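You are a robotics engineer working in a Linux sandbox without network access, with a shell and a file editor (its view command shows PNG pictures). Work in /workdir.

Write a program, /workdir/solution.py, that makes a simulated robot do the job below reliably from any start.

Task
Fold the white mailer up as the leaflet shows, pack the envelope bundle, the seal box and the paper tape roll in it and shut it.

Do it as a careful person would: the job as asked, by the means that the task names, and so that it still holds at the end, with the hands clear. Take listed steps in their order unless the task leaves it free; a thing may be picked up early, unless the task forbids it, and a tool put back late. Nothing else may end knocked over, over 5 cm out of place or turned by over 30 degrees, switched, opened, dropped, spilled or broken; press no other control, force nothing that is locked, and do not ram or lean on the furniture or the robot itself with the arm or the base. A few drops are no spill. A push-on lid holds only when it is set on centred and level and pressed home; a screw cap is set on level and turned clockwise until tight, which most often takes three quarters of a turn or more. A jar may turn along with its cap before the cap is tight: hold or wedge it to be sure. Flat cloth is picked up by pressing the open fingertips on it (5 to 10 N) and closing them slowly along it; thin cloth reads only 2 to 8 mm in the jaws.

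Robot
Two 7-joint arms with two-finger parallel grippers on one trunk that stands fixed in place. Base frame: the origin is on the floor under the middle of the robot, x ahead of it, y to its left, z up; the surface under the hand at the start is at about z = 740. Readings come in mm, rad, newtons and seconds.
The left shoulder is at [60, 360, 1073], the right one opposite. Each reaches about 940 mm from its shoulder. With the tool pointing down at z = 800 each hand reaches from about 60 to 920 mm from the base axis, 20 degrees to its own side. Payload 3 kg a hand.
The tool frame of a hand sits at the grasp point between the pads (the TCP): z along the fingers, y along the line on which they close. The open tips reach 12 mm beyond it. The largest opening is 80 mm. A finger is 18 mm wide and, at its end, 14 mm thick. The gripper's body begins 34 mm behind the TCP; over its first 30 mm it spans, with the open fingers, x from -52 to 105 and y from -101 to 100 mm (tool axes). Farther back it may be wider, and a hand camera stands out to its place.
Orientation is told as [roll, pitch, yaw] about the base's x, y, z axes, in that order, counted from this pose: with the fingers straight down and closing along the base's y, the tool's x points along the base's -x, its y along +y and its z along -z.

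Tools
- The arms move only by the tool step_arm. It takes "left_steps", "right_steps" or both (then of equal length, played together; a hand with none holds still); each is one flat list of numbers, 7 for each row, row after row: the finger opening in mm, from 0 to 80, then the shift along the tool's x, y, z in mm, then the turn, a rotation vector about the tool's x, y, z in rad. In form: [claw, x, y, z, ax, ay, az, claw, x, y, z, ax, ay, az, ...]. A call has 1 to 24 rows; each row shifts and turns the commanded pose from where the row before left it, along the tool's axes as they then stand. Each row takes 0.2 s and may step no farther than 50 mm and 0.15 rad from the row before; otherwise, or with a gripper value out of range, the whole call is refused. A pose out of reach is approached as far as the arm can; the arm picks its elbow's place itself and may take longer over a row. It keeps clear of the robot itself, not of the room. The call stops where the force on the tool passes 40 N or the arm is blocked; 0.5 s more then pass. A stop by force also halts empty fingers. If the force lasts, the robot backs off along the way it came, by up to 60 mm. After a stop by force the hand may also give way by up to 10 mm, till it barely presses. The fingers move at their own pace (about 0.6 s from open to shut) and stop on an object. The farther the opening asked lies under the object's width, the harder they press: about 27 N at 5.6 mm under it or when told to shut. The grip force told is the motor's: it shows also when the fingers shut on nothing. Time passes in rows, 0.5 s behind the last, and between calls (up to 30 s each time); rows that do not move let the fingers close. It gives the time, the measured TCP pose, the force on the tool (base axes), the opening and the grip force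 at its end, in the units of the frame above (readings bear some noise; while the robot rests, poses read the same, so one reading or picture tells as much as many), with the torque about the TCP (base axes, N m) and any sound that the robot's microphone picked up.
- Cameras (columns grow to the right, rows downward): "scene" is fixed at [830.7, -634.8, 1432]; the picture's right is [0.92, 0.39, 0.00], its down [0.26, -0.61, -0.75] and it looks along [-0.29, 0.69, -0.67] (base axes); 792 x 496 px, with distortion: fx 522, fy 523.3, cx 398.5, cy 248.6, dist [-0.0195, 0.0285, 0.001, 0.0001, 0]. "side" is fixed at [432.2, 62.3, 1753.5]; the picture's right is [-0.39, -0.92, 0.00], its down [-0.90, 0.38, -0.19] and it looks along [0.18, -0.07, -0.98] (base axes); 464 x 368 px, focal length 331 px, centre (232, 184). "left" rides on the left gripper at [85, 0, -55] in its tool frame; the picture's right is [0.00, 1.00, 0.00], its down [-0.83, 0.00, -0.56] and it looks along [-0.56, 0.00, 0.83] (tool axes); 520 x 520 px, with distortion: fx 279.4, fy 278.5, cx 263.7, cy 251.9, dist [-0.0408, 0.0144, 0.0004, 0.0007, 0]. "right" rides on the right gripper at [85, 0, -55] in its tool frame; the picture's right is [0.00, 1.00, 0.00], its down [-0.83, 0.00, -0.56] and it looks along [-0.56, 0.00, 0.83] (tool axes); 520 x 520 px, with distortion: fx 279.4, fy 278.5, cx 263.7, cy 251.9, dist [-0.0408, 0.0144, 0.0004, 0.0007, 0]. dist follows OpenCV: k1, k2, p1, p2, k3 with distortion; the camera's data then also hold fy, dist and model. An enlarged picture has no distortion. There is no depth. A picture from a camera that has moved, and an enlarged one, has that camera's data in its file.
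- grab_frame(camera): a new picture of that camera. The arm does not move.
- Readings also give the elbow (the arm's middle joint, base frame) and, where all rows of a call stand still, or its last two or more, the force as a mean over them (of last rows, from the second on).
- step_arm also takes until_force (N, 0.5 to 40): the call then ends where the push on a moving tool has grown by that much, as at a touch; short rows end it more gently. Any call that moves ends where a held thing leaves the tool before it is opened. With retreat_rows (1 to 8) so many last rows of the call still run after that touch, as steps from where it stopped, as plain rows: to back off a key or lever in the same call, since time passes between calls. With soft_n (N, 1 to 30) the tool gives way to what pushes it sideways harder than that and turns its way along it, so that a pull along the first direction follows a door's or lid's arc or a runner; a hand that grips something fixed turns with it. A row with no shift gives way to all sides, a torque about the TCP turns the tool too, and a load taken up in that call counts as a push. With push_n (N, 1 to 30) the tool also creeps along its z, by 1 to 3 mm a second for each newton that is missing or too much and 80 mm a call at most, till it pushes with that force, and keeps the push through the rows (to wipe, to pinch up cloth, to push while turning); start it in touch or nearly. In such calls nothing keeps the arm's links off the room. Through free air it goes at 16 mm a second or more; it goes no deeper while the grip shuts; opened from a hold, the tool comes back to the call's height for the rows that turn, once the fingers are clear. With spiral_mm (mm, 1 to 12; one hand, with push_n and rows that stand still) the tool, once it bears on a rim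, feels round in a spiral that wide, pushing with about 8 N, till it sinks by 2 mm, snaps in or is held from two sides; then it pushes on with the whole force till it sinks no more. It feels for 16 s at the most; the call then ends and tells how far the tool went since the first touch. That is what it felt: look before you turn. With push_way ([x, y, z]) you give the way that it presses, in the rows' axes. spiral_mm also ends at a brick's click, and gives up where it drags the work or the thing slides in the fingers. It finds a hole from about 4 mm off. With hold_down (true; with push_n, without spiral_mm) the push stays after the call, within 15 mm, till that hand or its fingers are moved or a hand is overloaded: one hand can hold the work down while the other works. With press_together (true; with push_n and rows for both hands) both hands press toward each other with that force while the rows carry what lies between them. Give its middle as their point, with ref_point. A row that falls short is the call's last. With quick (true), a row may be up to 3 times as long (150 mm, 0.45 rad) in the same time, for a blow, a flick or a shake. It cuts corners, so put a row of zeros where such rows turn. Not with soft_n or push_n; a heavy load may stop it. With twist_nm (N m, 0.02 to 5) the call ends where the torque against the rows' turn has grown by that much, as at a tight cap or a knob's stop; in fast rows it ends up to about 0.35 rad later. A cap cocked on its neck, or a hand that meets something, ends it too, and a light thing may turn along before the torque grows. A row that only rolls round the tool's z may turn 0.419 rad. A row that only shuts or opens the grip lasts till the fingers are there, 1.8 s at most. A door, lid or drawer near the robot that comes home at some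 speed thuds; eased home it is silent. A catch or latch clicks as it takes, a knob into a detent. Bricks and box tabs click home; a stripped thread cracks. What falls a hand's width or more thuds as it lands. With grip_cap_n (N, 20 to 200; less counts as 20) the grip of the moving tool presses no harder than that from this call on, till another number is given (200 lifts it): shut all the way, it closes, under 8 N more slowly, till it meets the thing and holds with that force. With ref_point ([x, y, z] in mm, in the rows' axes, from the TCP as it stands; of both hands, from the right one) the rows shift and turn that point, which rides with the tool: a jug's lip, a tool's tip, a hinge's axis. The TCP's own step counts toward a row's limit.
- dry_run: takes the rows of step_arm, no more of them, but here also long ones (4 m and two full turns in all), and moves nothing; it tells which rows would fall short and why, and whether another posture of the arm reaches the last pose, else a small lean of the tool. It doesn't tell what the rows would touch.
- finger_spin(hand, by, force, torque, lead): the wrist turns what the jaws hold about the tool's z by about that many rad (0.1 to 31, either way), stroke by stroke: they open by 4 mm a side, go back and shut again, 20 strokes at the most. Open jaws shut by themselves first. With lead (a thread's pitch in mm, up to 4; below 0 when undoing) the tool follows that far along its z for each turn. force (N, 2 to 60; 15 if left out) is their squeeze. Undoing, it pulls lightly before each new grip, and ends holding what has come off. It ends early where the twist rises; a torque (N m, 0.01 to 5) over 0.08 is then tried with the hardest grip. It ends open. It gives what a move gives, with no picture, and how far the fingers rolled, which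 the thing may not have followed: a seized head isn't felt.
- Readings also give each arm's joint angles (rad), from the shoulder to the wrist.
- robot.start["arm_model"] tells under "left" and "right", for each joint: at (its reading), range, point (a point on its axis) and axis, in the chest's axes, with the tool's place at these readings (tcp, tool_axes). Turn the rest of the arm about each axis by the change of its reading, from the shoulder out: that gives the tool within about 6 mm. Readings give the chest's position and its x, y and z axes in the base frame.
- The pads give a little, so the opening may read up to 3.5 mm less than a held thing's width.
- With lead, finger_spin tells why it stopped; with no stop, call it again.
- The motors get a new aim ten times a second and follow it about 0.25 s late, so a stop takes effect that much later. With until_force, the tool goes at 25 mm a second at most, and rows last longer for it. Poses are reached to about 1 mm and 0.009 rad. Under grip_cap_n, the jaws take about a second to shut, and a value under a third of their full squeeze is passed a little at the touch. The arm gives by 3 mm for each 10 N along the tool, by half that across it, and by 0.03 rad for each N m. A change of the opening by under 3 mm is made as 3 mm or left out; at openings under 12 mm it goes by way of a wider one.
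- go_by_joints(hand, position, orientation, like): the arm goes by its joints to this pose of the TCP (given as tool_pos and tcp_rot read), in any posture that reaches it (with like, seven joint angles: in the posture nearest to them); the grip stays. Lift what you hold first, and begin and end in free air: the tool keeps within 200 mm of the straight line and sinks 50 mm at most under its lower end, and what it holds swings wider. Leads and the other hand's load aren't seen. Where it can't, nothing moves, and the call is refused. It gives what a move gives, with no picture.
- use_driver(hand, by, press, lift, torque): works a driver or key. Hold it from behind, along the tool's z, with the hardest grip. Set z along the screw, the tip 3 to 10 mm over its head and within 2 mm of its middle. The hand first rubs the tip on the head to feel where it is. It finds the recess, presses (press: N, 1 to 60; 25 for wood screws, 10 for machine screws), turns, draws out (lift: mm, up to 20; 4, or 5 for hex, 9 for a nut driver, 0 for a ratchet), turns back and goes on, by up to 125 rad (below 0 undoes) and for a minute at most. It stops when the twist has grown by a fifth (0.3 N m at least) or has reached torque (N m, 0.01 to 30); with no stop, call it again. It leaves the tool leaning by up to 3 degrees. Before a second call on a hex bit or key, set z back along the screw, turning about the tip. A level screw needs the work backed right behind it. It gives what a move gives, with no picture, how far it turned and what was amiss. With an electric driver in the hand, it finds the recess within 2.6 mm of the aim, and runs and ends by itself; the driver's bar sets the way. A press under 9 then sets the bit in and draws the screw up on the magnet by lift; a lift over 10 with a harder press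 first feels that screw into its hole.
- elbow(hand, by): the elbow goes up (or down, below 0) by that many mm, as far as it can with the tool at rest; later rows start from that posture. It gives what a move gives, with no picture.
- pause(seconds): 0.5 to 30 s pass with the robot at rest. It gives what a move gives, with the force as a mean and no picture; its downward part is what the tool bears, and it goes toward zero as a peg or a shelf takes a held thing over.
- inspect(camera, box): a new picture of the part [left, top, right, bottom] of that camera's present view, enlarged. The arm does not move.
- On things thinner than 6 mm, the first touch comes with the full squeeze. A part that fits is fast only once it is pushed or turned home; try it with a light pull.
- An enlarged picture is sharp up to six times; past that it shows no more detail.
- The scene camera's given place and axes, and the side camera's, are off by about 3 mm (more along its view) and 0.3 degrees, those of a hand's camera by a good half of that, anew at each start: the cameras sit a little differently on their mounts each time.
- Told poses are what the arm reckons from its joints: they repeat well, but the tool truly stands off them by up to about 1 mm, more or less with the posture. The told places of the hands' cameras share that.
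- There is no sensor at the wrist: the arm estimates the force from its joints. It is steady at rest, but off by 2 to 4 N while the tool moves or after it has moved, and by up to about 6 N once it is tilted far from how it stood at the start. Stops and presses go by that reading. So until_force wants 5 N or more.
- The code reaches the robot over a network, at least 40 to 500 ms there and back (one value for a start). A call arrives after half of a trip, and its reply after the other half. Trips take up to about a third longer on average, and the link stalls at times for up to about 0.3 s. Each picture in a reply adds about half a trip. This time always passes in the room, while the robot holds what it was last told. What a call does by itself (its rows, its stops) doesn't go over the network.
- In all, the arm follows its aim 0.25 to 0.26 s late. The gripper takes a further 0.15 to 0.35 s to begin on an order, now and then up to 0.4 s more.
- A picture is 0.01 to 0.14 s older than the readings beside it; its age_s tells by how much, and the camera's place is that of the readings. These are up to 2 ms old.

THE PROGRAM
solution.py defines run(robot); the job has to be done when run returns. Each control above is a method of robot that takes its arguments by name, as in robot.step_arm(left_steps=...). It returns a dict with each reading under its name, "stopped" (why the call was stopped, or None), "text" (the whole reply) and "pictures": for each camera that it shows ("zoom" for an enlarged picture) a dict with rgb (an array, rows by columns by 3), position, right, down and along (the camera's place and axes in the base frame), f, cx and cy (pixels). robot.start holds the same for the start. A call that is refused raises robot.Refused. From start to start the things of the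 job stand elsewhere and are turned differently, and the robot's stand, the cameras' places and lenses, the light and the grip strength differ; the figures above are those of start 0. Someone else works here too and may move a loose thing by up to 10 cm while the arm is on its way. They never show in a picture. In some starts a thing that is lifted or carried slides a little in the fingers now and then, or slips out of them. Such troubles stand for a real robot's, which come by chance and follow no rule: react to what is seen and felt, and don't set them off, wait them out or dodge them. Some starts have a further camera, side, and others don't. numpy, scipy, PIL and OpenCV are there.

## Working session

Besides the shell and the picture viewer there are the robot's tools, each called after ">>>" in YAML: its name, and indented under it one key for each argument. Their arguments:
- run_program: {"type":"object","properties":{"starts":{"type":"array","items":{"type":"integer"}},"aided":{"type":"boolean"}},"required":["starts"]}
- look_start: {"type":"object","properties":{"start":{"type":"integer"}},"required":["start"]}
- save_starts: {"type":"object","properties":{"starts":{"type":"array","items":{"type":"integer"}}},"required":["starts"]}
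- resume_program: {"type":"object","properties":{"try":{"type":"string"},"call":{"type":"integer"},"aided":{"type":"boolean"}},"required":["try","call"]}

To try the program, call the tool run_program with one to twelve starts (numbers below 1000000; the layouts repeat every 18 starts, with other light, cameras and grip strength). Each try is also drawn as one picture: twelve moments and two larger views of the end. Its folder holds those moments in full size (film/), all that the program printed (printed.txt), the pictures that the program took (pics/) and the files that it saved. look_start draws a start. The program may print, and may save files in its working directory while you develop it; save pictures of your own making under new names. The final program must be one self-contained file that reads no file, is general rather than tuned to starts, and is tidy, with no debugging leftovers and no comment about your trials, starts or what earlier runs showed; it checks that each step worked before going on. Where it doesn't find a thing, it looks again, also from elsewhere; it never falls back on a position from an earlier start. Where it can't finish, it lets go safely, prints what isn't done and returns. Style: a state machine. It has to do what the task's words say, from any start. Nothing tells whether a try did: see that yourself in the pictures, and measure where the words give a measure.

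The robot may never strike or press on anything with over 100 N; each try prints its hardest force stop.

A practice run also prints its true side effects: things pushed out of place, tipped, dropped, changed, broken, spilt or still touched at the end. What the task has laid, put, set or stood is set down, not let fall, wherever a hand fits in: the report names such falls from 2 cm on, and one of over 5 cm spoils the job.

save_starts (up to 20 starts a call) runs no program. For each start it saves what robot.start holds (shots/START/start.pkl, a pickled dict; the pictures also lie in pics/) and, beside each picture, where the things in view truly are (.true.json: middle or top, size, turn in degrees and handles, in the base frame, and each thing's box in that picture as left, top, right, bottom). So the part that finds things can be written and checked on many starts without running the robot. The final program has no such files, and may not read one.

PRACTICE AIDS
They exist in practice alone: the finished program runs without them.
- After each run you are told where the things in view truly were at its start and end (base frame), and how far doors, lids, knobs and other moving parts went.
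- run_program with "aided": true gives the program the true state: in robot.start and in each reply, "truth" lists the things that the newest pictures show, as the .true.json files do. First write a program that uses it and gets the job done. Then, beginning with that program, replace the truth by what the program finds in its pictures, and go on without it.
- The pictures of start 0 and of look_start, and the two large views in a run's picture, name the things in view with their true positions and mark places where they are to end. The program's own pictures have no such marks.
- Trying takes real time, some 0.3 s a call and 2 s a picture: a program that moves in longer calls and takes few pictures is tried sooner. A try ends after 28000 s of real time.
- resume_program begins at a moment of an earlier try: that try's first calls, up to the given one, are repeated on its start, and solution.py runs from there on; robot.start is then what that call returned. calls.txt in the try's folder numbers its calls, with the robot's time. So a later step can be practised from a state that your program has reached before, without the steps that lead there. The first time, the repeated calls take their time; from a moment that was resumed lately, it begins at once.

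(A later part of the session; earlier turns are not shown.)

>>> run_program:
  starts: [108,110,112,113,115,116,118,120]
  aided: true

```text
start 108: the program ran to its end; ended at 948 s after 480 calls; force stops 3, the hardest at 46 N; side effects: none; picture: runs/053_start108/film.png
truly, at the start (base frame, mm): white mailer middle [577.0, 17.0, 742.0], turned -116.0 degrees; envelope bundle middle [601.0, 285.0, 748.0], turned -61.0 degrees; white mailer inside top [580.0, 15.0, 743.0], turned -116.0 degrees; seal box middle [457.0, 253.0, 748.0], turned 26.0 degrees; paper tape roll middle [612.0, -287.0, 748.0], turned 27.0 degrees; white mailer right inner wall middle [497.0, -148.0, 742.0], turned to -0.0 degrees (shut 90.0, open 0.0); white mailer right wall top middle [512.0, -118.0, 742.0], turned to -0.0 degrees (shut 90.0, open 0.0); white mailer right outer wall middle [527.0, -86.0, 742.0], turned to -0.0 degrees (shut 90.0, open 0.0); white mailer left front ear middle [548.0, 145.0, 742.0], turned to -0.0 degrees (shut 90.0, open 0.0); white mailer right back ear middle [606.0, -111.0, 741.0], turned to 0.0 degrees (shut 90.0, open 0.0); white mailer left inner wall middle [657.0, 183.0, 741.0], turned to -0.0 degrees (shut 90.0, open 0.0); white mailer left wall top middle [642.0, 152.0, 741.0], turned to -0.0 degrees (shut 90.0, open 0.0); white mailer left outer wall middle [627.0, 121.0, 742.0], turned to -0.0 degrees (shut 90.0, open 0.0); white mailer right front ear middle [459.0, -40.0, 742.0], turned to 0.0 degrees (shut 90.0, open 0.0); white mailer right lid wing middle [683.0, -140.0, 741.0], turned to 0.0 degrees (shut 90.0, open 0.0); white mailer front wall middle [502.0, 53.0, 742.0], turned to 0.0 degrees (shut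 90.0, open 0.0)
truly, at the end (base frame, mm): white mailer middle [544.0, -44.0, 741.0], turned -95.0 degrees; envelope bundle middle [547.0, -45.0, 751.0], turned -94.0 degrees; white mailer inside top [548.0, -44.0, 743.0], turned -95.0 degrees; seal box middle [544.0, -45.0, 768.0], turned 87.0 degrees; paper tape roll middle [544.0, -44.0, 784.0], turned -8.0 degrees; gusset envelope bottom flap middle [483.0, -500.0, 741.0], turned to 0.0 degrees (shut 90.0, open 0.0); gusset envelope bottom gusset middle [531.0, -500.0, 741.0], turned to 0.0 degrees (shut 90.0, open 0.0); gusset envelope left flap middle [600.0, -380.0, 741.0], turned to -0.0 degrees (shut 90.0, open 0.0); gusset envelope left gusset middle [600.0, -410.0, 741.0], turned to -0.0 degrees (shut 90.0, open 0.0); white mailer right wall top middle [538.0, -124.0, 805.0], turned to 87.5 degrees (shut 90.0, open 0.0); gusset envelope middle [600.0, -500.0, 741.0], turned -90.0 degrees; white mailer left wall top middle [551.0, 36.0, 805.0], turned to 88.6 degrees (shut 90.0, open 0.0); white mailer left front ear middle [522.0, 38.0, 772.0], turned to 89.4 degrees (shut 90.0, open 0.0); white mailer right front ear middle [509.0, -121.0, 772.0], turned to 89.4 degrees (shut 90.0, open 0.0); white mailer right outer wall middle [538.0, -127.0, 773.0], turned to 89.6 degrees (shut 90.0, open 0.0); white mailer left outer wall middle [551.0, 39.0, 773.0], turned to 89.6 degrees (shut 90.0, open 0.0)
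truly, parts that move: white mailer right inner wall turns from 90 (shut) to 0 (open) degrees: -0 at the start, -0.7 to 109.3 on the way, 91.8 at the end; white mailer right wall top turns from 90 (shut) to 0 (open) degrees: -0 at the start, -0.5 to 90 on the way, 87.5 at the end; white mailer right outer wall turns from 90 (shut) to 0 (open) degrees: -0 at the start, -0.3 to 90.4 on the way, 89.6 at the end; white mailer left front ear turns from 90 (shut) to 0 (open) degrees: -0 at the start, -14.7 to 153.2 on the way, 89.4 at the end; white mailer right back ear turns from 90 (shut) to 0 (open) degrees: 0 at the start, -43.3 to 149.3 on the way, 89.4 at the end; white mailer left inner wall turns from 90 (shut) to 0 (open) degrees: -0 at the start, -0.7 to 109.3 on the way, 90.8 at the end; white mailer left wall top turns from 90 (shut) to 0 (open) degrees: -0 at the start, -0 to 89.1 on the way, 88.6 at the end; white mailer left outer wall turns from 90 (shut) to 0 (open) degrees: -0 at the start, -0 to 90.4 on the way, 89.6 at the end
While folding the wings: a hand is blocked.
The mailer is folded, packed and shut.

start 110: the program ran to its end; ended at 1065 s after 479 calls; force stops 0; side effects: none; picture: runs/053_start110/film.png
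truly, at the start (base frame, mm): white mailer middle [558.0, -100.0, 741.0], turned -93.0 degrees; envelope bundle middle [657.0, 190.0, 748.0], turned -80.0 degrees; white mailer inside top [562.0, -101.0, 743.0], turned -93.0 degrees; seal box middle [758.0, 138.0, 748.0], turned 129.0 degrees; paper tape roll middle [695.0, -286.0, 748.0], turned 103.0 degrees; white mailer right inner wall middle [547.0, -284.0, 741.0], turned to -0.0 degrees (shut 90.0, open 0.0); white mailer right wall top middle [549.0, -250.0, 741.0], turned to -0.0 degrees (shut 90.0, open 0.0); white mailer right outer wall middle [551.0, -215.0, 741.0], turned to -0.0 degrees (shut 90.0, open 0.0); white mailer left inner wall middle [569.0, 83.0, 741.0], turned to -0.0 degrees (shut 90.0, open 0.0); white mailer right back ear middle [634.0, -208.0, 741.0], turned to 0.0 degrees (shut 90.0, open 0.0); gusset envelope left flap middle [650.0, -480.0, 741.0], turned to -0.0 degrees (shut 90.0, open 0.0); white mailer right front ear middle [471.0, -198.0, 741.0], turned to -0.0 degrees (shut 90.0, open 0.0); gusset envelope left gusset middle [650.0, -510.0, 741.0], turned to -0.0 degrees (shut 90.0, open 0.0); white mailer left wall top middle [567.0, 49.0, 741.0], turned to -0.0 degrees (shut 90.0, open 0.0); white mailer right lid wing middle [717.0, -205.0, 741.0], turned to 0.0 degrees (shut 90.0, open 0.0); white mailer left outer wall middle [565.0, 14.0, 741.0], turned to -0.0 degrees (shut 90.0, open 0.0)
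truly, at the end (base frame, mm): white mailer middle [536.0, -167.0, 741.0], turned -92.0 degrees; envelope bundle middle [541.0, -167.0, 751.0], turned -92.0 degrees; white mailer inside top [540.0, -167.0, 743.0], turned -92.0 degrees; seal box middle [540.0, -167.0, 768.0], turned 179.0 degrees; paper tape roll middle [535.0, -167.0, 784.0], turned 71.0 degrees; gusset envelope bottom flap middle [533.0, -600.0, 741.0], turned to 0.0 degrees (shut 90.0, open 0.0); gusset envelope bottom gusset middle [581.0, -600.0, 741.0], turned to 0.0 degrees (shut 90.0, open 0.0); white mailer right wall top middle [534.0, -247.0, 805.0], turned to 89.4 degrees (shut 90.0, open 0.0); white mailer left wall top middle [539.0, -87.0, 805.0], turned to 86.6 degrees (shut 90.0, open 0.0); gusset envelope left gusset middle [650.0, -510.0, 741.0], turned to -0.0 degrees (shut 90.0, open 0.0); gusset envelope left flap middle [650.0, -480.0, 741.0], turned to -0.0 degrees (shut 90.0, open 0.0); white mailer left front ear middle [509.0, -86.0, 772.0], turned to 89.4 degrees (shut 90.0, open 0.0); white mailer right front ear middle [504.0, -246.0, 772.0], turned to 89.4 degrees (shut 90.0, open 0.0); white mailer right outer wall middle [534.0, -251.0, 773.0], turned to 89.6 degrees (shut 90.0, open 0.0); white mailer left outer wall middle [539.0, -84.0, 773.0], turned to 89.6 degrees (shut 90.0, open 0.0); gusset envelope middle [650.0, -600.0, 741.0], turned -90.0 degrees
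truly, parts that move: white mailer right inner wall turns from 90 (shut) to 0 (open) degrees: -0 at the start, -0.8 to 109.2 on the way, 89.9 at the end; white mailer right wall top turns from 90 (shut) to 0 (open) degrees: -0 at the start, -0 to 91.7 on the way, 89.4 at the end; white mailer right outer wall turns from 90 (shut) to 0 (open) degrees: -0 at the start, -0 to 90.4 on the way, 89.6 at the end; white mailer left inner wall turns from 90 (shut) to 0 (open) degrees: -0 at the start, -0.7 to 110.3 on the way, 92.7 at the end; white mailer right back ear turns from 90 (shut) to 0 (open) degrees: 0 at the start, -40.4 to 152.5 on the way, 89.4 at the end; gusset envelope left flap turns from 90 (shut) to 0 (open) degrees: -0 at the start, -0 to -0 on the way, -0 at the end; white mailer right front ear turns from 90 (shut) to 0 (open) degrees: -0 at the start, -14.4 to 155.9 on the way, 89.4 at the end; gusset envelope left gusset turns from 90 (shut) to 0 (open) degrees: -0 at the start, -0 to -0 on the way, -0 at the end
The mailer is folded, packed and shut.

start 112: the program ran to its end; ended at 1099 s after 462 calls; force stops 3, the hardest at 40 N; side effects: none; picture: runs/053_start112/film.png
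truly, at the start (base frame, mm): white mailer middle [555.0, 56.0, 741.0], turned -126.0 degrees; envelope bundle middle [474.0, 328.0, 748.0], turned -80.0 degrees; white mailer inside top [558.0, 53.0, 743.0], turned -126.0 degrees; seal box middle [692.0, 292.0, 748.0], turned -76.0 degrees; paper tape roll middle [466.0, -226.0, 748.0], turned 12.0 degrees; white mailer left front ear middle [550.0, 186.0, 741.0], turned to -0.0 degrees (shut 90.0, open 0.0); white mailer front wall middle [488.0, 104.0, 741.0], turned to 0.0 degrees (shut 90.0, open 0.0); white mailer left outer wall middle [623.0, 148.0, 741.0], turned to -0.0 degrees (shut 90.0, open 0.0); white mailer left wall top middle [643.0, 177.0, 741.0], turned to -0.0 degrees (shut 90.0, open 0.0); white mailer left inner wall middle [663.0, 204.0, 741.0], turned to -0.0 degrees (shut 90.0, open 0.0); white mailer right lid wing middle [632.0, -118.0, 741.0], turned to 0.0 degrees (shut 90.0, open 0.0); white mailer right back ear middle [561.0, -75.0, 741.0], turned to 0.0 degrees (shut 90.0, open 0.0); white mailer right front ear middle [429.0, 21.0, 741.0], turned to -0.0 degrees (shut 90.0, open 0.0); white mailer right inner wall middle [447.0, -93.0, 741.0], turned to -0.0 degrees (shut 90.0, open 0.0); white mailer right wall top middle [467.0, -66.0, 741.0], turned to -0.0 degrees (shut 90.0, open 0.0); white mailer right outer wall middle [487.0, -37.0, 741.0], turned to -0.0 degrees (shut 90.0, open 0.0)
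truly, at the end (base frame, mm): white mailer middle [537.0, 25.0, 741.0], turned -88.0 degrees; envelope bundle middle [542.0, 25.0, 751.0], turned -88.0 degrees; white mailer inside top [541.0, 25.0, 743.0], turned -88.0 degrees; seal box middle [540.0, 25.0, 768.0], turned -88.0 degrees; paper tape roll middle [539.0, 25.0, 784.0], turned -15.0 degrees; gusset envelope bottom flap middle [483.0, -450.0, 741.0], turned to 0.0 degrees (shut 90.0, open 0.0); gusset envelope left flap middle [599.0, -331.0, 741.0], turned to -0.0 degrees (shut 90.0, open 0.0); gusset envelope left gusset middle [599.0, -360.0, 741.0], turned to -0.0 degrees (shut 90.0, open 0.0); gusset envelope bottom gusset middle [531.0, -450.0, 741.0], turned to 0.0 degrees (shut 90.0, open 0.0); white mailer left wall top middle [535.0, 105.0, 805.0], turned to 87.9 degrees (shut 90.0, open 0.0); white mailer right wall top middle [540.0, -55.0, 805.0], turned to 84.6 degrees (shut 90.0, open 0.0); gusset envelope middle [599.0, -450.0, 741.0], turned -90.0 degrees; white mailer right front ear middle [511.0, -56.0, 772.0], turned to 89.4 degrees (shut 90.0, open 0.0); white mailer left front ear middle [505.0, 104.0, 772.0], turned to 89.4 degrees (shut 90.0, open 0.0); white mailer left outer wall middle [534.0, 108.0, 773.0], turned to 89.6 degrees (shut 90.0, open 0.0); white mailer right outer wall middle [540.0, -59.0, 773.0], turned to 89.6 degrees (shut 90.0, open 0.0)
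truly, parts that move: white mailer left front ear turns from 90 (shut) to 0 (open) degrees: -0 at the start, -13.5 to 156.1 on the way, 89.4 at the end; white mailer front wall turns from 90 (shut) to 0 (open) degrees: 0 at the start, 0 to 143 on the way, 89.3 at the end; white mailer left outer wall turns from 90 (shut) to 0 (open) degrees: -0 at the start, -0 to 90.4 on the way, 89.6 at the end; white mailer left wall top turns from 90 (shut) to 0 (open) degrees: -0 at the start, -0 to 89.6 on the way, 87.9 at the end; white mailer left inner wall turns from 90 (shut) to 0 (open) degrees: -0 at the start, -0.7 to 107 on the way, 91.5 at the end; white mailer right lid wing turns from 90 (shut) to 0 (open) degrees: 0 at the start, -0.1 to 172 on the way, 98.3 at the end; white mailer right back ear turns from 90 (shut) to 0 (open) degrees: 0 at the start, -42.3 to 149.7 on the way, 89.5 at the end; white mailer right front ear turns from 90 (shut) to 0 (open) degrees: -0 at the start, -13.5 to 154.1 on the way, 89.4 at the end
While folding the wings: a place is out of reach.
The mailer is folded, packed and shut.

start 113: the program ran to its end; ended at 1006 s after 468 calls; force stops 0; side effects: none; picture: runs/053_start113/film.png
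truly, at the start (base frame, mm): white mailer middle [645.0, -19.0, 741.0], turned -175.0 degrees; envelope bundle middle [509.0, 253.0, 748.0], turned 90.0 degrees; white mailer inside top [645.0, -23.0, 743.0], turned -175.0 degrees; seal box middle [735.0, 184.0, 748.0], turned -41.0 degrees; paper tape roll middle [490.0, -314.0, 748.0], turned -21.0 degrees; white mailer right lid wing middle [566.0, -192.0, 741.0], turned to 0.0 degrees (shut 90.0, open 0.0); white mailer right back ear middle [551.0, -110.0, 741.0], turned to 0.0 degrees (shut 90.0, open 0.0); white mailer lid middle [661.0, -183.0, 741.0], turned to -0.0 degrees (shut 90.0, open 0.0); white mailer tuck flap middle [668.0, -260.0, 741.0], turned to -0.0 degrees (shut 90.0, open 0.0); white mailer back wall middle [653.0, -102.0, 741.0], turned to -0.0 degrees (shut 90.0, open 0.0); white mailer right outer wall middle [531.0, -30.0, 741.0], turned to -0.0 degrees (shut 90.0, open 0.0); white mailer right front ear middle [535.0, 52.0, 741.0], turned to -0.0 degrees (shut 90.0, open 0.0); white mailer right wall top middle [496.0, -33.0, 741.0], turned to -0.0 degrees (shut 90.0, open 0.0); white mailer front wall middle [637.0, 63.0, 741.0], turned to 0.0 degrees (shut 90.0, open 0.0); white mailer right inner wall middle [462.0, -37.0, 741.0], turned to -0.0 degrees (shut 90.0, open 0.0); gusset envelope left flap middle [600.0, -380.0, 741.0], turned to -0.0 degrees (shut 90.0, open 0.0)
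truly, at the end (base frame, mm): white mailer middle [554.0, -73.0, 741.0], turned -91.0 degrees; envelope bundle middle [558.0, -74.0, 751.0], turned 88.0 degrees; seal box middle [559.0, -64.0, 768.0], turned -9.0 degrees; paper tape roll middle [555.0, -82.0, 784.0], turned -60.0 degrees; gusset envelope bottom flap middle [483.0, -500.0, 741.0], turned to 0.0 degrees (shut 90.0, open 0.0); gusset envelope bottom gusset middle [531.0, -500.0, 741.0], turned to 0.0 degrees (shut 90.0, open 0.0); gusset envelope left gusset middle [600.0, -410.0, 741.0], turned to -0.0 degrees (shut 90.0, open 0.0); gusset envelope left flap middle [600.0, -380.0, 741.0], turned to -0.0 degrees (shut 90.0, open 0.0); gusset envelope middle [600.0, -500.0, 741.0], turned -90.0 degrees; white mailer left wall top middle [556.0, 7.0, 805.0], turned to 87.8 degrees (shut 90.0, open 0.0); white mailer right wall top middle [553.0, -153.0, 805.0], turned to 87.1 degrees (shut 90.0, open 0.0); white mailer left front ear middle [527.0, 8.0, 772.0], turned to 89.4 degrees (shut 90.0, open 0.0); white mailer right front ear middle [523.0, -153.0, 772.0], turned to 89.4 degrees (shut 90.0, open 0.0); white mailer left outer wall middle [556.0, 10.0, 773.0], turned to 89.6 degrees (shut 90.0, open 0.0); white mailer right outer wall middle [553.0, -157.0, 773.0], turned to 89.6 degrees (shut 90.0, open 0.0); gusset envelope right gusset middle [600.0, -590.0, 741.0], turned to -0.0 degrees (shut 90.0, open 0.0)
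truly, parts that move: white mailer right lid wing turns from 90 (shut) to 0 (open) degrees: 0 at the start, 0 to 172 on the way, 96.5 at the end; white mailer right back ear turns from 90 (shut) to 0 (open) degrees: 0 at the start, -41.1 to 149.4 on the way, 89.4 at the end; white mailer lid turns from 90 (shut) to 0 (open) degrees: -0 at the start, -42.7 to 91.5 on the way, 91.5 at the end; white mailer tuck flap turns from 90 (shut) to 0 (open) degrees: -0 at the start, -0.6 to 115.6 on the way, 88.1 at the end; white mailer back wall turns from 90 (shut) to 0 (open) degrees: -0 at the start, -0 to 151.4 on the way, 91.1 at the end; white mailer right outer wall turns from 90 (shut) to 0 (open) degrees: -0 at the start, -0.3 to 90.4 on the way, 89.6 at the end; white mailer right front ear turns from 90 (shut) to 0 (open) degrees: -0 at the start, -15 to 154.5 on the way, 89.4 at the end; white mailer right wall top turns from 90 (shut) to 0 (open) degrees: -0 at the start, -0.5 to 89.7 on the way, 87.1 at the end
While folding the wings: a place is out of reach.
While folding the wings: a place is out of reach.
The mailer is folded, packed and shut.

start 115: the program ran to its end; ended at 1034 s after 499 calls; force stops 1, the hardest at 40 N; side effects: none; picture: runs/053_start115/film.png
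truly, at the start (base frame, mm): white mailer middle [560.0, -76.0, 741.0], turned 43.0 degrees; envelope bundle middle [451.0, 211.0, 748.0], turned -114.0 degrees; white mailer inside top [557.0, -74.0, 743.0], turned 43.0 degrees; seal box middle [650.0, 170.0, 748.0], turned 24.0 degrees; paper tape roll middle [547.0, -310.0, 748.0], turned 22.0 degrees; white mailer right lid wing middle [518.0, 109.0, 741.0], turned to 0.0 degrees (shut 90.0, open 0.0); white mailer tuck flap middle [395.0, 101.0, 741.0], turned to -0.0 degrees (shut 90.0, open 0.0); white mailer right back ear middle [580.0, 53.0, 741.0], turned to 0.0 degrees (shut 90.0, open 0.0); white mailer lid middle [448.0, 44.0, 741.0], turned to -0.0 degrees (shut 90.0, open 0.0); white mailer back wall middle [503.0, -16.0, 741.0], turned to -0.0 degrees (shut 90.0, open 0.0); white mailer left front ear middle [540.0, -206.0, 741.0], turned to -0.0 degrees (shut 90.0, open 0.0); white mailer right wall top middle [670.0, 26.0, 741.0], turned to -0.0 degrees (shut 90.0, open 0.0); white mailer right inner wall middle [695.0, 49.0, 741.0], turned to -0.0 degrees (shut 90.0, open 0.0); white mailer right outer wall middle [644.0, 2.0, 741.0], turned to -0.0 degrees (shut 90.0, open 0.0); white mailer left wall top middle [450.0, -178.0, 741.0], turned to -0.0 degrees (shut 90.0, open 0.0); white mailer left inner wall middle [425.0, -202.0, 741.0], turned to -0.0 degrees (shut 90.0, open 0.0)
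truly, at the end (base frame, mm): white mailer middle [544.0, -119.0, 741.0], turned -94.0 degrees; envelope bundle middle [550.0, -120.0, 751.0], turned -94.0 degrees; white mailer inside top [548.0, -119.0, 743.0], turned -94.0 degrees; seal box middle [546.0, -121.0, 768.0], turned 178.0 degrees; paper tape roll middle [543.0, -124.0, 784.0], turned -14.0 degrees; gusset envelope left flap middle [549.0, -481.0, 741.0], turned to -0.0 degrees (shut 90.0, open 0.0); gusset envelope left gusset middle [549.0, -510.0, 741.0], turned to -0.0 degrees (shut 90.0, open 0.0); gusset envelope bottom flap middle [433.0, -600.0, 741.0], turned to 0.0 degrees (shut 90.0, open 0.0); gusset envelope bottom gusset middle [481.0, -600.0, 741.0], turned to 0.0 degrees (shut 90.0, open 0.0); gusset envelope middle [549.0, -600.0, 741.0], turned -90.0 degrees; white mailer right wall top middle [538.0, -199.0, 805.0], turned to 88.5 degrees (shut 90.0, open 0.0); white mailer left wall top middle [550.0, -39.0, 805.0], turned to 86.5 degrees (shut 90.0, open 0.0); white mailer left front ear middle [520.0, -37.0, 772.0], turned to 89.4 degrees (shut 90.0, open 0.0); white mailer right front ear middle [509.0, -197.0, 772.0], turned to 89.4 degrees (shut 90.0, open 0.0); gusset envelope top gusset middle [619.0, -600.0, 741.0], turned to 0.0 degrees (shut 90.0, open 0.0); white mailer right outer wall middle [538.0, -202.0, 773.0], turned to 89.6 degrees (shut 90.0, open 0.0)
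truly, parts that move: white mailer right lid wing turns from 90 (shut) to 0 (open) degrees: 0 at the start, 0 to 166.2 on the way, 95.3 at the end; white mailer tuck flap turns from 90 (shut) to 0 (open) degrees: -0 at the start, -0.5 to 120.5 on the way, 88.1 at the end; white mailer right back ear turns from 90 (shut) to 0 (open) degrees: 0 at the start, -41.4 to 152.5 on the way, 89.4 at the end; white mailer lid turns from 90 (shut) to 0 (open) degrees: -0 at the start, -43 to 91.5 on the way, 91.5 at the end; white mailer back wall turns from 90 (shut) to 0 (open) degrees: -0 at the start, -0 to 151.5 on the way, 91.1 at the end; white mailer left front ear turns from 90 (shut) to 0 (open) degrees: -0 at the start, -16.7 to 154.9 on the way, 89.4 at the end; white mailer right wall top turns from 90 (shut) to 0 (open) degrees: -0 at the start, -0 to 91 on the way, 88.5 at the end; white mailer right inner wall turns from 90 (shut) to 0 (open) degrees: -0 at the start, -0.7 to 109.5 on the way, 90.9 at the end
While packing the three things: the jaws do not hold the thing.
The mailer is folded, packed and shut.

start 116: the program ran to its end; ended at 831 s after 441 calls; force stops 2, the hardest at 40 N; side effects: none; picture: runs/053_start116/film.png
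truly, at the start (base frame, mm): white mailer middle [547.0, -49.0, 741.0], turned -105.0 degrees; envelope bundle middle [545.0, 236.0, 748.0], turned 132.0 degrees; white mailer inside top [551.0, -50.0, 743.0], turned -105.0 degrees; seal box middle [717.0, 168.0, 748.0], turned -147.0 degrees; paper tape roll middle [730.0, -341.0, 748.0], turned 72.0 degrees; white mailer left inner wall middle [595.0, 128.0, 741.0], turned to -0.0 degrees (shut 90.0, open 0.0); white mailer left wall top middle [587.0, 96.0, 741.0], turned to -0.0 degrees (shut 90.0, open 0.0); white mailer left front ear middle [495.0, 71.0, 741.0], turned to -0.0 degrees (shut 90.0, open 0.0); white mailer left outer wall middle [577.0, 62.0, 741.0], turned to -0.0 degrees (shut 90.0, open 0.0); white mailer right inner wall middle [499.0, -226.0, 741.0], turned to -0.0 degrees (shut 90.0, open 0.0); white mailer right wall top middle [508.0, -194.0, 741.0], turned to -0.0 degrees (shut 90.0, open 0.0); white mailer right outer wall middle [517.0, -160.0, 741.0], turned to -0.0 degrees (shut 90.0, open 0.0); white mailer right back ear middle [599.0, -169.0, 741.0], turned to 0.0 degrees (shut 90.0, open 0.0); white mailer left back ear middle [653.0, 29.0, 741.0], turned to 0.0 degrees (shut 90.0, open 0.0); white mailer right front ear middle [442.0, -126.0, 741.0], turned to -0.0 degrees (shut 90.0, open 0.0); white mailer front wall middle [467.0, -27.0, 741.0], turned to 0.0 degrees (shut 90.0, open 0.0)
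truly, at the end (base frame, mm): white mailer middle [556.0, -188.0, 741.0], turned -99.0 degrees; envelope bundle middle [560.0, -187.0, 751.0], turned 79.0 degrees; white mailer inside top [560.0, -189.0, 743.0], turned -99.0 degrees; seal box middle [555.0, -163.0, 768.0], turned -91.0 degrees; paper tape roll middle [549.0, -225.0, 762.0], turned 62.0 degrees; white mailer front wall middle [505.0, -180.0, 773.0], turned to 89.4 degrees (shut 90.0, open 0.0); white mailer right wall top middle [544.0, -267.0, 804.0], turned to 90.9 degrees (shut 90.0, open 0.0); white mailer right front ear middle [515.0, -263.0, 772.0], turned to 89.4 degrees (shut 90.0, open 0.0); white mailer right inner wall middle [544.0, -263.0, 774.0], turned to 88.5 degrees (shut 90.0, open 0.0); white mailer right outer wall middle [543.0, -270.0, 773.0], turned to 89.6 degrees (shut 90.0, open 0.0); white mailer lid middle [602.0, -195.0, 854.0], turned to 8.1 degrees (shut 90.0, open 0.0); white mailer right lid wing middle [587.0, -289.0, 854.0], turned to -0.2 degrees (shut 90.0, open 0.0); white mailer tuck flap middle [592.0, -193.0, 931.0], turned to 0.1 degrees (shut 90.0, open 0.0); white mailer left lid wing middle [590.0, -124.0, 851.0], turned to 98.9 degrees (shut 90.0, open 0.0); white mailer left wall top middle [568.0, -109.0, 805.0], turned to 90.4 degrees (shut 90.0, open 0.0); white mailer left front ear middle [540.0, -104.0, 772.0], turned to 89.4 degrees (shut 90.0, open 0.0)
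truly, parts that move: white mailer left inner wall turns from 90 (shut) to 0 (open) degrees: -0 at the start, -1.6 to 110.1 on the way, 88.9 at the end; white mailer left wall top turns from 90 (shut) to 0 (open) degrees: -0 at the start, -0.7 to 90.7 on the way, 90.4 at the end; white mailer left front ear turns from 90 (shut) to 0 (open) degrees: -0 at the start, -14.6 to 155.8 on the way, 89.4 at the end; white mailer left outer wall turns from 90 (shut) to 0 (open) degrees: -0 at the start, -0.3 to 90.4 on the way, 89.6 at the end; white mailer right inner wall turns from 90 (shut) to 0 (open) degrees: -0 at the start, -1.6 to 109 on the way, 88.5 at the end; white mailer right wall top turns from 90 (shut) to 0 (open) degrees: -0 at the start, -0 to 91.3 on the way, 90.9 at the end; white mailer right outer wall turns from 90 (shut) to 0 (open) degrees: -0 at the start, -0 to 89.9 on the way, 89.6 at the end; white mailer right back ear turns from 90 (shut) to 0 (open) degrees: 0 at the start, -37.9 to 153.3 on the way, 89.4 at the end
While packing the three things: the thing does not go into the mailer.
While folding the wings: a place is out of reach.
While folding the wings: a place is out of reach.
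While folding the wings: a place is out of reach.
While folding the wings: a place is out of reach.
While folding the wings: a place is out of reach.
While folding the wings: a place is out of reach.
While folding the wings: a place is out of reach.
While folding the wings: a place is out of reach.
While folding the wings: a place is out of reach.
While folding the wings: a place is out of reach.
While folding the wings: a place is out of reach.
While folding the wings: a place is out of reach.
While folding the wings: a place is out of reach.
While folding the wings: a place is out of reach.
Given up on getting over a trouble. Not done: folding the wings, folding the tuck, shutting the lid.

start 118: the program ran to its end; ended at 1084 s after 507 calls; force stops 1, the hardest at 40 N; side effects: none; picture: runs/053_start118/film.png
truly, at the start (base frame, mm): white mailer middle [476.0, -180.0, 741.0], turned -27.0 degrees; envelope bundle middle [484.0, 162.0, 748.0], turned 63.0 degrees; white mailer inside top [478.0, -177.0, 743.0], turned -27.0 degrees; seal box middle [642.0, 130.0, 748.0], turned 74.0 degrees; paper tape roll middle [462.0, -387.0, 748.0], turned 41.0 degrees; white mailer right front ear middle [530.0, -300.0, 741.0], turned to -0.0 degrees (shut 90.0, open 0.0); white mailer right outer wall middle [578.0, -233.0, 741.0], turned to -0.0 degrees (shut 90.0, open 0.0); white mailer right wall top middle [609.0, -249.0, 741.0], turned to -0.0 degrees (shut 90.0, open 0.0); white mailer right inner wall middle [639.0, -265.0, 741.0], turned to -0.0 degrees (shut 90.0, open 0.0); white mailer front wall middle [438.0, -254.0, 741.0], turned to 0.0 degrees (shut 90.0, open 0.0); white mailer tuck flap middle [587.0, 35.0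, 741.0], turned to -0.0 degrees (shut 90.0, open 0.0); gusset envelope left flap middle [549.0, -481.0, 741.0], turned to -0.0 degrees (shut 90.0, open 0.0); white mailer right back ear middle [605.0, -155.0, 741.0], turned to 0.0 degrees (shut 90.0, open 0.0); gusset envelope left gusset middle [549.0, -510.0, 741.0], turned to -0.0 degrees (shut 90.0, open 0.0); white mailer back wall middle [514.0, -106.0, 741.0], turned to -0.0 degrees (shut 90.0, open 0.0); white mailer lid middle [552.0, -34.0, 741.0], turned to -0.0 degrees (shut 90.0, open 0.0)
truly, at the end (base frame, mm): white mailer middle [538.0, -66.0, 741.0], turned -91.0 degrees; envelope bundle middle [544.0, -67.0, 751.0], turned 89.0 degrees; white mailer inside top [542.0, -66.0, 743.0], turned -91.0 degrees; seal box middle [542.0, -67.0, 768.0], turned 89.0 degrees; paper tape roll middle [540.0, -66.0, 784.0], turned 11.0 degrees; gusset envelope left flap middle [549.0, -481.0, 741.0], turned to -0.0 degrees (shut 90.0, open 0.0); gusset envelope left gusset middle [549.0, -510.0, 741.0], turned to -0.0 degrees (shut 90.0, open 0.0); white mailer right wall top middle [537.0, -146.0, 805.0], turned to 88.2 degrees (shut 90.0, open 0.0); white mailer left wall top middle [540.0, 14.0, 805.0], turned to 86.5 degrees (shut 90.0, open 0.0); gusset envelope bottom flap middle [433.0, -600.0, 741.0], turned to 0.0 degrees (shut 90.0, open 0.0); gusset envelope bottom gusset middle [481.0, -600.0, 741.0], turned to 0.0 degrees (shut 90.0, open 0.0); white mailer left front ear middle [511.0, 15.0, 772.0], turned to 89.4 degrees (shut 90.0, open 0.0); white mailer right front ear middle [508.0, -146.0, 772.0], turned to 89.4 degrees (shut 90.0, open 0.0); white mailer right outer wall middle [537.0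, -150.0, 773.0], turned to 89.6 degrees (shut 90.0, open 0.0); white mailer left outer wall middle [540.0, 17.0, 773.0], turned to 89.6 degrees (shut 90.0, open 0.0); gusset envelope middle [549.0, -600.0, 741.0], turned -90.0 degrees
truly, parts that move: white mailer right front ear turns from 90 (shut) to 0 (open) degrees: -0 at the start, -13.9 to 154.3 on the way, 89.4 at the end; white mailer right outer wall turns from 90 (shut) to 0 (open) degrees: -0 at the start, -0 to 90.4 on the way, 89.6 at the end; white mailer right wall top turns from 90 (shut) to 0 (open) degrees: -0 at the start, -0 to 90.5 on the way, 88.2 at the end; white mailer right inner wall turns from 90 (shut) to 0 (open) degrees: -0 at the start, -0.8 to 110.1 on the way, 91.1 at the end; white mailer front wall turns from 90 (shut) to 0 (open) degrees: 0 at the start, 0 to 143.2 on the way, 89.3 at the end; white mailer tuck flap turns from 90 (shut) to 0 (open) degrees: -0 at the start, -0.3 to 115.5 on the way, 88.1 at the end; gusset envelope left flap turns from 90 (shut) to 0 (open) degrees: -0 at the start, -0 to -0 on the way, -0 at the end; white mailer right back ear turns from 90 (shut) to 0 (open) degrees: 0 at the start, -39 to 153.7 on the way, 89.4 at the end
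While shutting the lid: step_arm was refused: -4.471650259929859 is not a number from 0 to 80.
The mailer is folded, packed and shut.

start 120: the program ran to its end; ended at 943 s after 458 calls; force stops 3, the hardest at 45 N; side effects: none; picture: runs/053_start120/film.png
truly, at the start (base frame, mm): white mailer middle [567.0, 32.0, 741.0], turned -128.0 degrees; envelope bundle middle [595.0, 348.0, 748.0], turned -17.0 degrees; white mailer inside top [570.0, 30.0, 743.0], turned -128.0 degrees; seal box middle [820.0, 283.0, 748.0], turned -111.0 degrees; paper tape roll middle [651.0, -276.0, 748.0], turned -28.0 degrees; white mailer right lid wing middle [639.0, -143.0, 741.0], turned to 0.0 degrees (shut 90.0, open 0.0); white mailer right back ear middle [569.0, -99.0, 741.0], turned to 0.0 degrees (shut 90.0, open 0.0); white mailer lid middle [697.0, -68.0, 741.0], turned to -0.0 degrees (shut 90.0, open 0.0); white mailer left front ear middle [565.0, 163.0, 741.0], turned to -0.0 degrees (shut 90.0, open 0.0); white mailer tuck flap middle [759.0, -116.0, 741.0], turned to -0.0 degrees (shut 90.0, open 0.0); white mailer right wall top middle [476.0, -86.0, 741.0], turned to -0.0 degrees (shut 90.0, open 0.0); white mailer back wall middle [633.0, -19.0, 741.0], turned to -0.0 degrees (shut 90.0, open 0.0); white mailer right inner wall middle [455.0, -113.0, 741.0], turned to -0.0 degrees (shut 90.0, open 0.0); white mailer right outer wall middle [497.0, -59.0, 741.0], turned to -0.0 degrees (shut 90.0, open 0.0); gusset envelope left flap middle [600.0, -380.0, 741.0], turned to -0.0 degrees (shut 90.0, open 0.0); white mailer front wall middle [502.0, 83.0, 741.0], turned to 0.0 degrees (shut 90.0, open 0.0)
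truly, at the end (base frame, mm): white mailer middle [547.0, 48.0, 741.0], turned -91.0 degrees; envelope bundle middle [552.0, 46.0, 751.0], turned 89.0 degrees; white mailer inside top [551.0, 48.0, 743.0], turned -91.0 degrees; seal box middle [546.0, 45.0, 768.0], turned -87.0 degrees; paper tape roll middle [546.0, 47.0, 784.0], turned -61.0 degrees; gusset envelope left flap middle [600.0, -380.0, 741.0], turned to -0.0 degrees (shut 90.0, open 0.0); white mailer left wall top middle [547.0, 128.0, 805.0], turned to 88.0 degrees (shut 90.0, open 0.0); gusset envelope left gusset middle [600.0, -410.0, 741.0], turned to -0.0 degrees (shut 90.0, open 0.0); white mailer right wall top middle [546.0, -33.0, 805.0], turned to 81.8 degrees (shut 90.0, open 0.0); gusset envelope bottom flap middle [483.0, -500.0, 741.0], turned to 0.0 degrees (shut 90.0, open 0.0); white mailer left front ear middle [518.0, 128.0, 772.0], turned to 89.4 degrees (shut 90.0, open 0.0); white mailer right front ear middle [517.0, -32.0, 772.0], turned to 89.5 degrees (shut 90.0, open 0.0); white mailer left outer wall middle [548.0, 131.0, 773.0], turned to 89.6 degrees (shut 90.0, open 0.0); white mailer right outer wall middle [546.0, -36.0, 773.0], turned to 89.6 degrees (shut 90.0, open 0.0); gusset envelope bottom gusset middle [531.0, -500.0, 741.0], turned to 0.0 degrees (shut 90.0, open 0.0); white mailer left inner wall middle [547.0, 124.0, 774.0], turned to 91.3 degrees (shut 90.0, open 0.0)
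truly, parts that move: white mailer right lid wing turns from 90 (shut) to 0 (open) degrees: 0 at the start, -0.2 to 172 on the way, 97.9 at the end; white mailer right back ear turns from 90 (shut) to 0 (open) degrees: 0 at the start, -35.9 to 148.8 on the way, 89.5 at the end; white mailer lid turns from 90 (shut) to 0 (open) degrees: -0 at the start, -43.3 to 91.5 on the way, 91.5 at the end; white mailer left front ear turns from 90 (shut) to 0 (open) degrees: -0 at the start, -17.1 to 154.1 on the way, 89.4 at the end; white mailer tuck flap turns from 90 (shut) to 0 (open) degrees: -0 at the start, -0.9 to 115.5 on the way, 88.1 at the end; white mailer right wall top turns from 90 (shut) to 0 (open) degrees: -0 at the start, -0.3 to 85.3 on the way, 81.8 at the end; white mailer back wall turns from 90 (shut) to 0 (open) degrees: -0 at the start, -0 to 150.2 on the way, 91 at the end; white mailer right inner wall turns from 90 (shut) to 0 (open) degrees: -0 at the start, -0.7 to 109.2 on the way, 97.4 at the end
While folding the wings: a hand is blocked.
While shutting the lid: step_arm was refused: -24.88555557734766 is not a number from 0 to 80.
The mailer is folded, packed and shut.
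```

```bash
cd /workdir; for d in runs/053*; do echo "== $d"; grep -h 'PRINT' $d/log.txt | cut -c1-130 | uniq -c; done
```

```text
== runs/053_start108
      1 PRINT While folding the wings: a hand is blocked.
      1 PRINT The mailer is folded, packed and shut.
== runs/053_start110
      1 PRINT The mailer is folded, packed and shut.
== runs/053_start112
      1 PRINT While folding the wings: a place is out of reach.
      1 PRINT The mailer is folded, packed and shut.
== runs/053_start113
      2 PRINT While folding the wings: a place is out of reach.
      1 PRINT The mailer is folded, packed and shut.
== runs/053_start115
      1 PRINT While packing the three things: the jaws do not hold the thing.
      1 PRINT The mailer is folded, packed and shut.
== runs/053_start116
      1 PRINT While packing the three things: the thing does not go into the mailer.
     14 PRINT While folding the wings: a place is out of reach.
      1 PRINT Given up on getting over a trouble. Not done: folding the wings, folding the tuck, shutting the lid.
== runs/053_start118
      1 PRINT While shutting the lid: step_arm was refused: -4.471650259929859 is not a number from 0 to 80.
      1 PRINT The mailer is folded, packed and shut.
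== runs/053_start120
      1 PRINT While folding the wings: a hand is blocked.
      1 PRINT While shutting the lid: step_arm was refused: -24.88555557734766 is not a number from 0 to 80.
      1 PRINT The mailer is folded, packed and shut.
```

```bash
cd /workdir && cp -r src dev/src_053
for s in 108 112 113 120; do echo == $s; n=$(grep -n 'PRINT While folding the wings' runs/053_start$s/log.txt | head -1 | cut -d: -f1); sed -n "$((n-6)),$((n+4))p" runs/053_start$s/log.txt | sed -E 's/ (bw|fw|[lr]fe|[lr]be|[lr]iw|[lr]ow|[lr]r)=(8[0-9]|9[0-9])\b//g; s/\.0\b//g; s/ +/ /g; s/stopped in row/row/; s/: the force on the tool passed.*//' | cut -c1-170; done
```

```text
== 108
 SPOT blue r=49 base=35 (array([548.7, -40.9]), 0) ([549, -40, 784], -5, 0)
STATE pack @380 side=1 held=None t=734
STATE wings @380 side=1 held=None t=734
[381] 736s go_by_joints right [-0.5 1.1 1.5 1.6 -0.9 1.6 0.8] [-0.5 1.1 1.5 1.6 -1. 1.6 0.8] 
[382] 739s pinch_front:999 L[ 476 72 1004]F[ 1 0 -1]o50 | ([550, -40], -92, 0) lw=2 l=6 STOP row 9 (right hand)
[383] 740s pinch_front:999 L[ 482 60 1001]F[ 1 2 -1]o50 | ([550, -40], -92, 0) lw=2 l=6 STOP row 2 (right hand)
PRINT While folding the wings: a hand is blocked.
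[384] 743s look:1464 L[ 498 98 1161]F[ 1 -1 -1]o79 R[ 500 -182 1161]F[ 0 0 -3]o80 | ([550, -40], -92, 0) lw=2 l=6 
[385] 744s look:1464 L[ 499 100 1160]F[ 2 -1 0]o79 R[ 499 -182 1161]F[ 0 0 -3]o80 | ([550, -40], -92, 0) lw=2 l=6 
[386] 745s go_by_joints right [-1.4 1. 2.1 2.2 -0.8 1.3 -0.2] [-1.4 1. 2.1 2.2 -0.8 1.3 -0.2] 
 TRACK [] share=0.83 0.3s d=(-0,0.3,0.3) 
== 112
 SPOT blue r=49 base=35 (array([542.4, 21.1]), 0) ([543, 21, 784], -17, 0)
STATE pack @362 side=1 held=None t=845
STATE wings @362 side=1 held=None t=845
[363] 847s go_by_joints right [-0.3 1.1 1.4 1.5 -0.9 1.6 0.8] [-0.3 1. 1.4 1.5 -0.8 1.6 0.8] 
[364] 850s pinch_front:999 L[ 463 143 1009]F[-1 3 -1]o50 | ([544, 21], -90, 0) lw=4 l=4 STOP row 9 (right hand)
[365] 851s pinch_front:999 L[ 467 125 1007]F[-2 22 2]o50 | ([544, 21], -90, 0) lw=4 l=4 
PRINT While folding the wings: a place is out of reach.
[366] 853s look:1464 L[ 467 122 1026]F[ 1 0 -1]o80 R[ 567 15 1017]F[ 0 0 -1]o80 | ([544, 21], -90, 0) lw=4 l=4 STOP row 3 (left hand)
[367] 856s look:1464 L[ 490 161 1162]F[ 0 -2 -1]o80 R[ 489 -119 1162]F[ 1 -2 -2]o80 | ([544, 21], -90, 0) lw=4 l=4 
[368] 858s look:1464 L[ 491 162 1161]F[ 0 -1 1]o80 R[ 491 -119 1161]F[ 0 -1 -2]o80 | ([544, 21], -90, 0) lw=4 l=4 
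 TRACK [] share=0.81 0.2s d=(-1.5,0.5,-0.1)/86/93 lw=0/4
== 113
[365] 771s inside:1514 R[ 575 -63 1005]F[1 0 0]o80 | ([552, -69], -91, 0) l=7 
 SPOT blue r=49 base=35 (array([549.5, -77.2]), 0) ([549, -76, 784], -49, 0)
STATE pack @366 side=1 held=None t=771
STATE wings @366 side=1 held=None t=771
[367] 774s go_by_joints right [-0.6 1.1 1.5 1.7 -0.9 1.6 0.8] [-0.6 1. 1.5 1.7 -0.9 1.6 0.7] 
[368] 776s pinch_front:999 L[ 475 35 1006]F[-3 18 3]o50 | ([552, -69], -91, 0) l=7 
PRINT While folding the wings: a place is out of reach.
[369] 780s look:1464 L[ 503 57 1161]F[-2 -3 -1]o80 R[ 497 -199 1166]F[0 0 0]o80 | ([552, -69], -91, 0) l=7 
PRINT While folding the wings: a place is out of reach.
[370] 782s look:1464 L[ 502 69 1160]F[-1 -2 2]o80 R[ 501 -211 1160]F[ 2 1 -1]o80 | ([552, -69], -91, 0) l=7 
[371] 783s look:1464 L[ 501 70 1160]F[-2 -3 0]o80 R[ 501 -213 1160]F[ 2 1 -1]o80 | ([552, -69], -91, 0) l=7 
== 120
 SPOT blue r=49 base=35 (array([548.3, 39.8]), 0) ([549, 41, 784], -61, 0)
STATE pack @344 side=1 held=None t=698
STATE wings @344 side=1 held=None t=698
[345] 699s go_by_joints right [-0.2 1.1 1.4 1.4 -0.9 1.6 0.8] [-0.2 1. 1.4 1.4 -0.9 1.6 0.8] 
[346] 702s pinch_front:999 L[ 474 150 1004]F[0 0 1]o50 | ([551, 41], -91, 0) l=7 STOP row 9 (right hand)
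[347] 703s pinch_front:999 L[ 479 136 1000]F[-1 -1 0]o50 | ([551, 41], -91, 0) l=7 STOP row 3 (right hand)
PRINT While folding the wings: a hand is blocked.
[348] 706s look:1464 L[ 499 179 1160]F[-1 1 0]o80 R[ 499 -103 1160]F[ 0 -1 -1]o80 | ([551, 41], -91, 0) l=7 
[349] 707s look:1464 L[ 499 180 1160]F[-2 1 0]o80 R[ 498 -101 1160]F[-1 -2 -1]o80 | ([551, 41], -91, 0) l=7 
 TRACK [] share=0.82 0.3s d=(-0.6,-1.2,0)/85/95
STATE wings @351 side=1 held=None t=707
```

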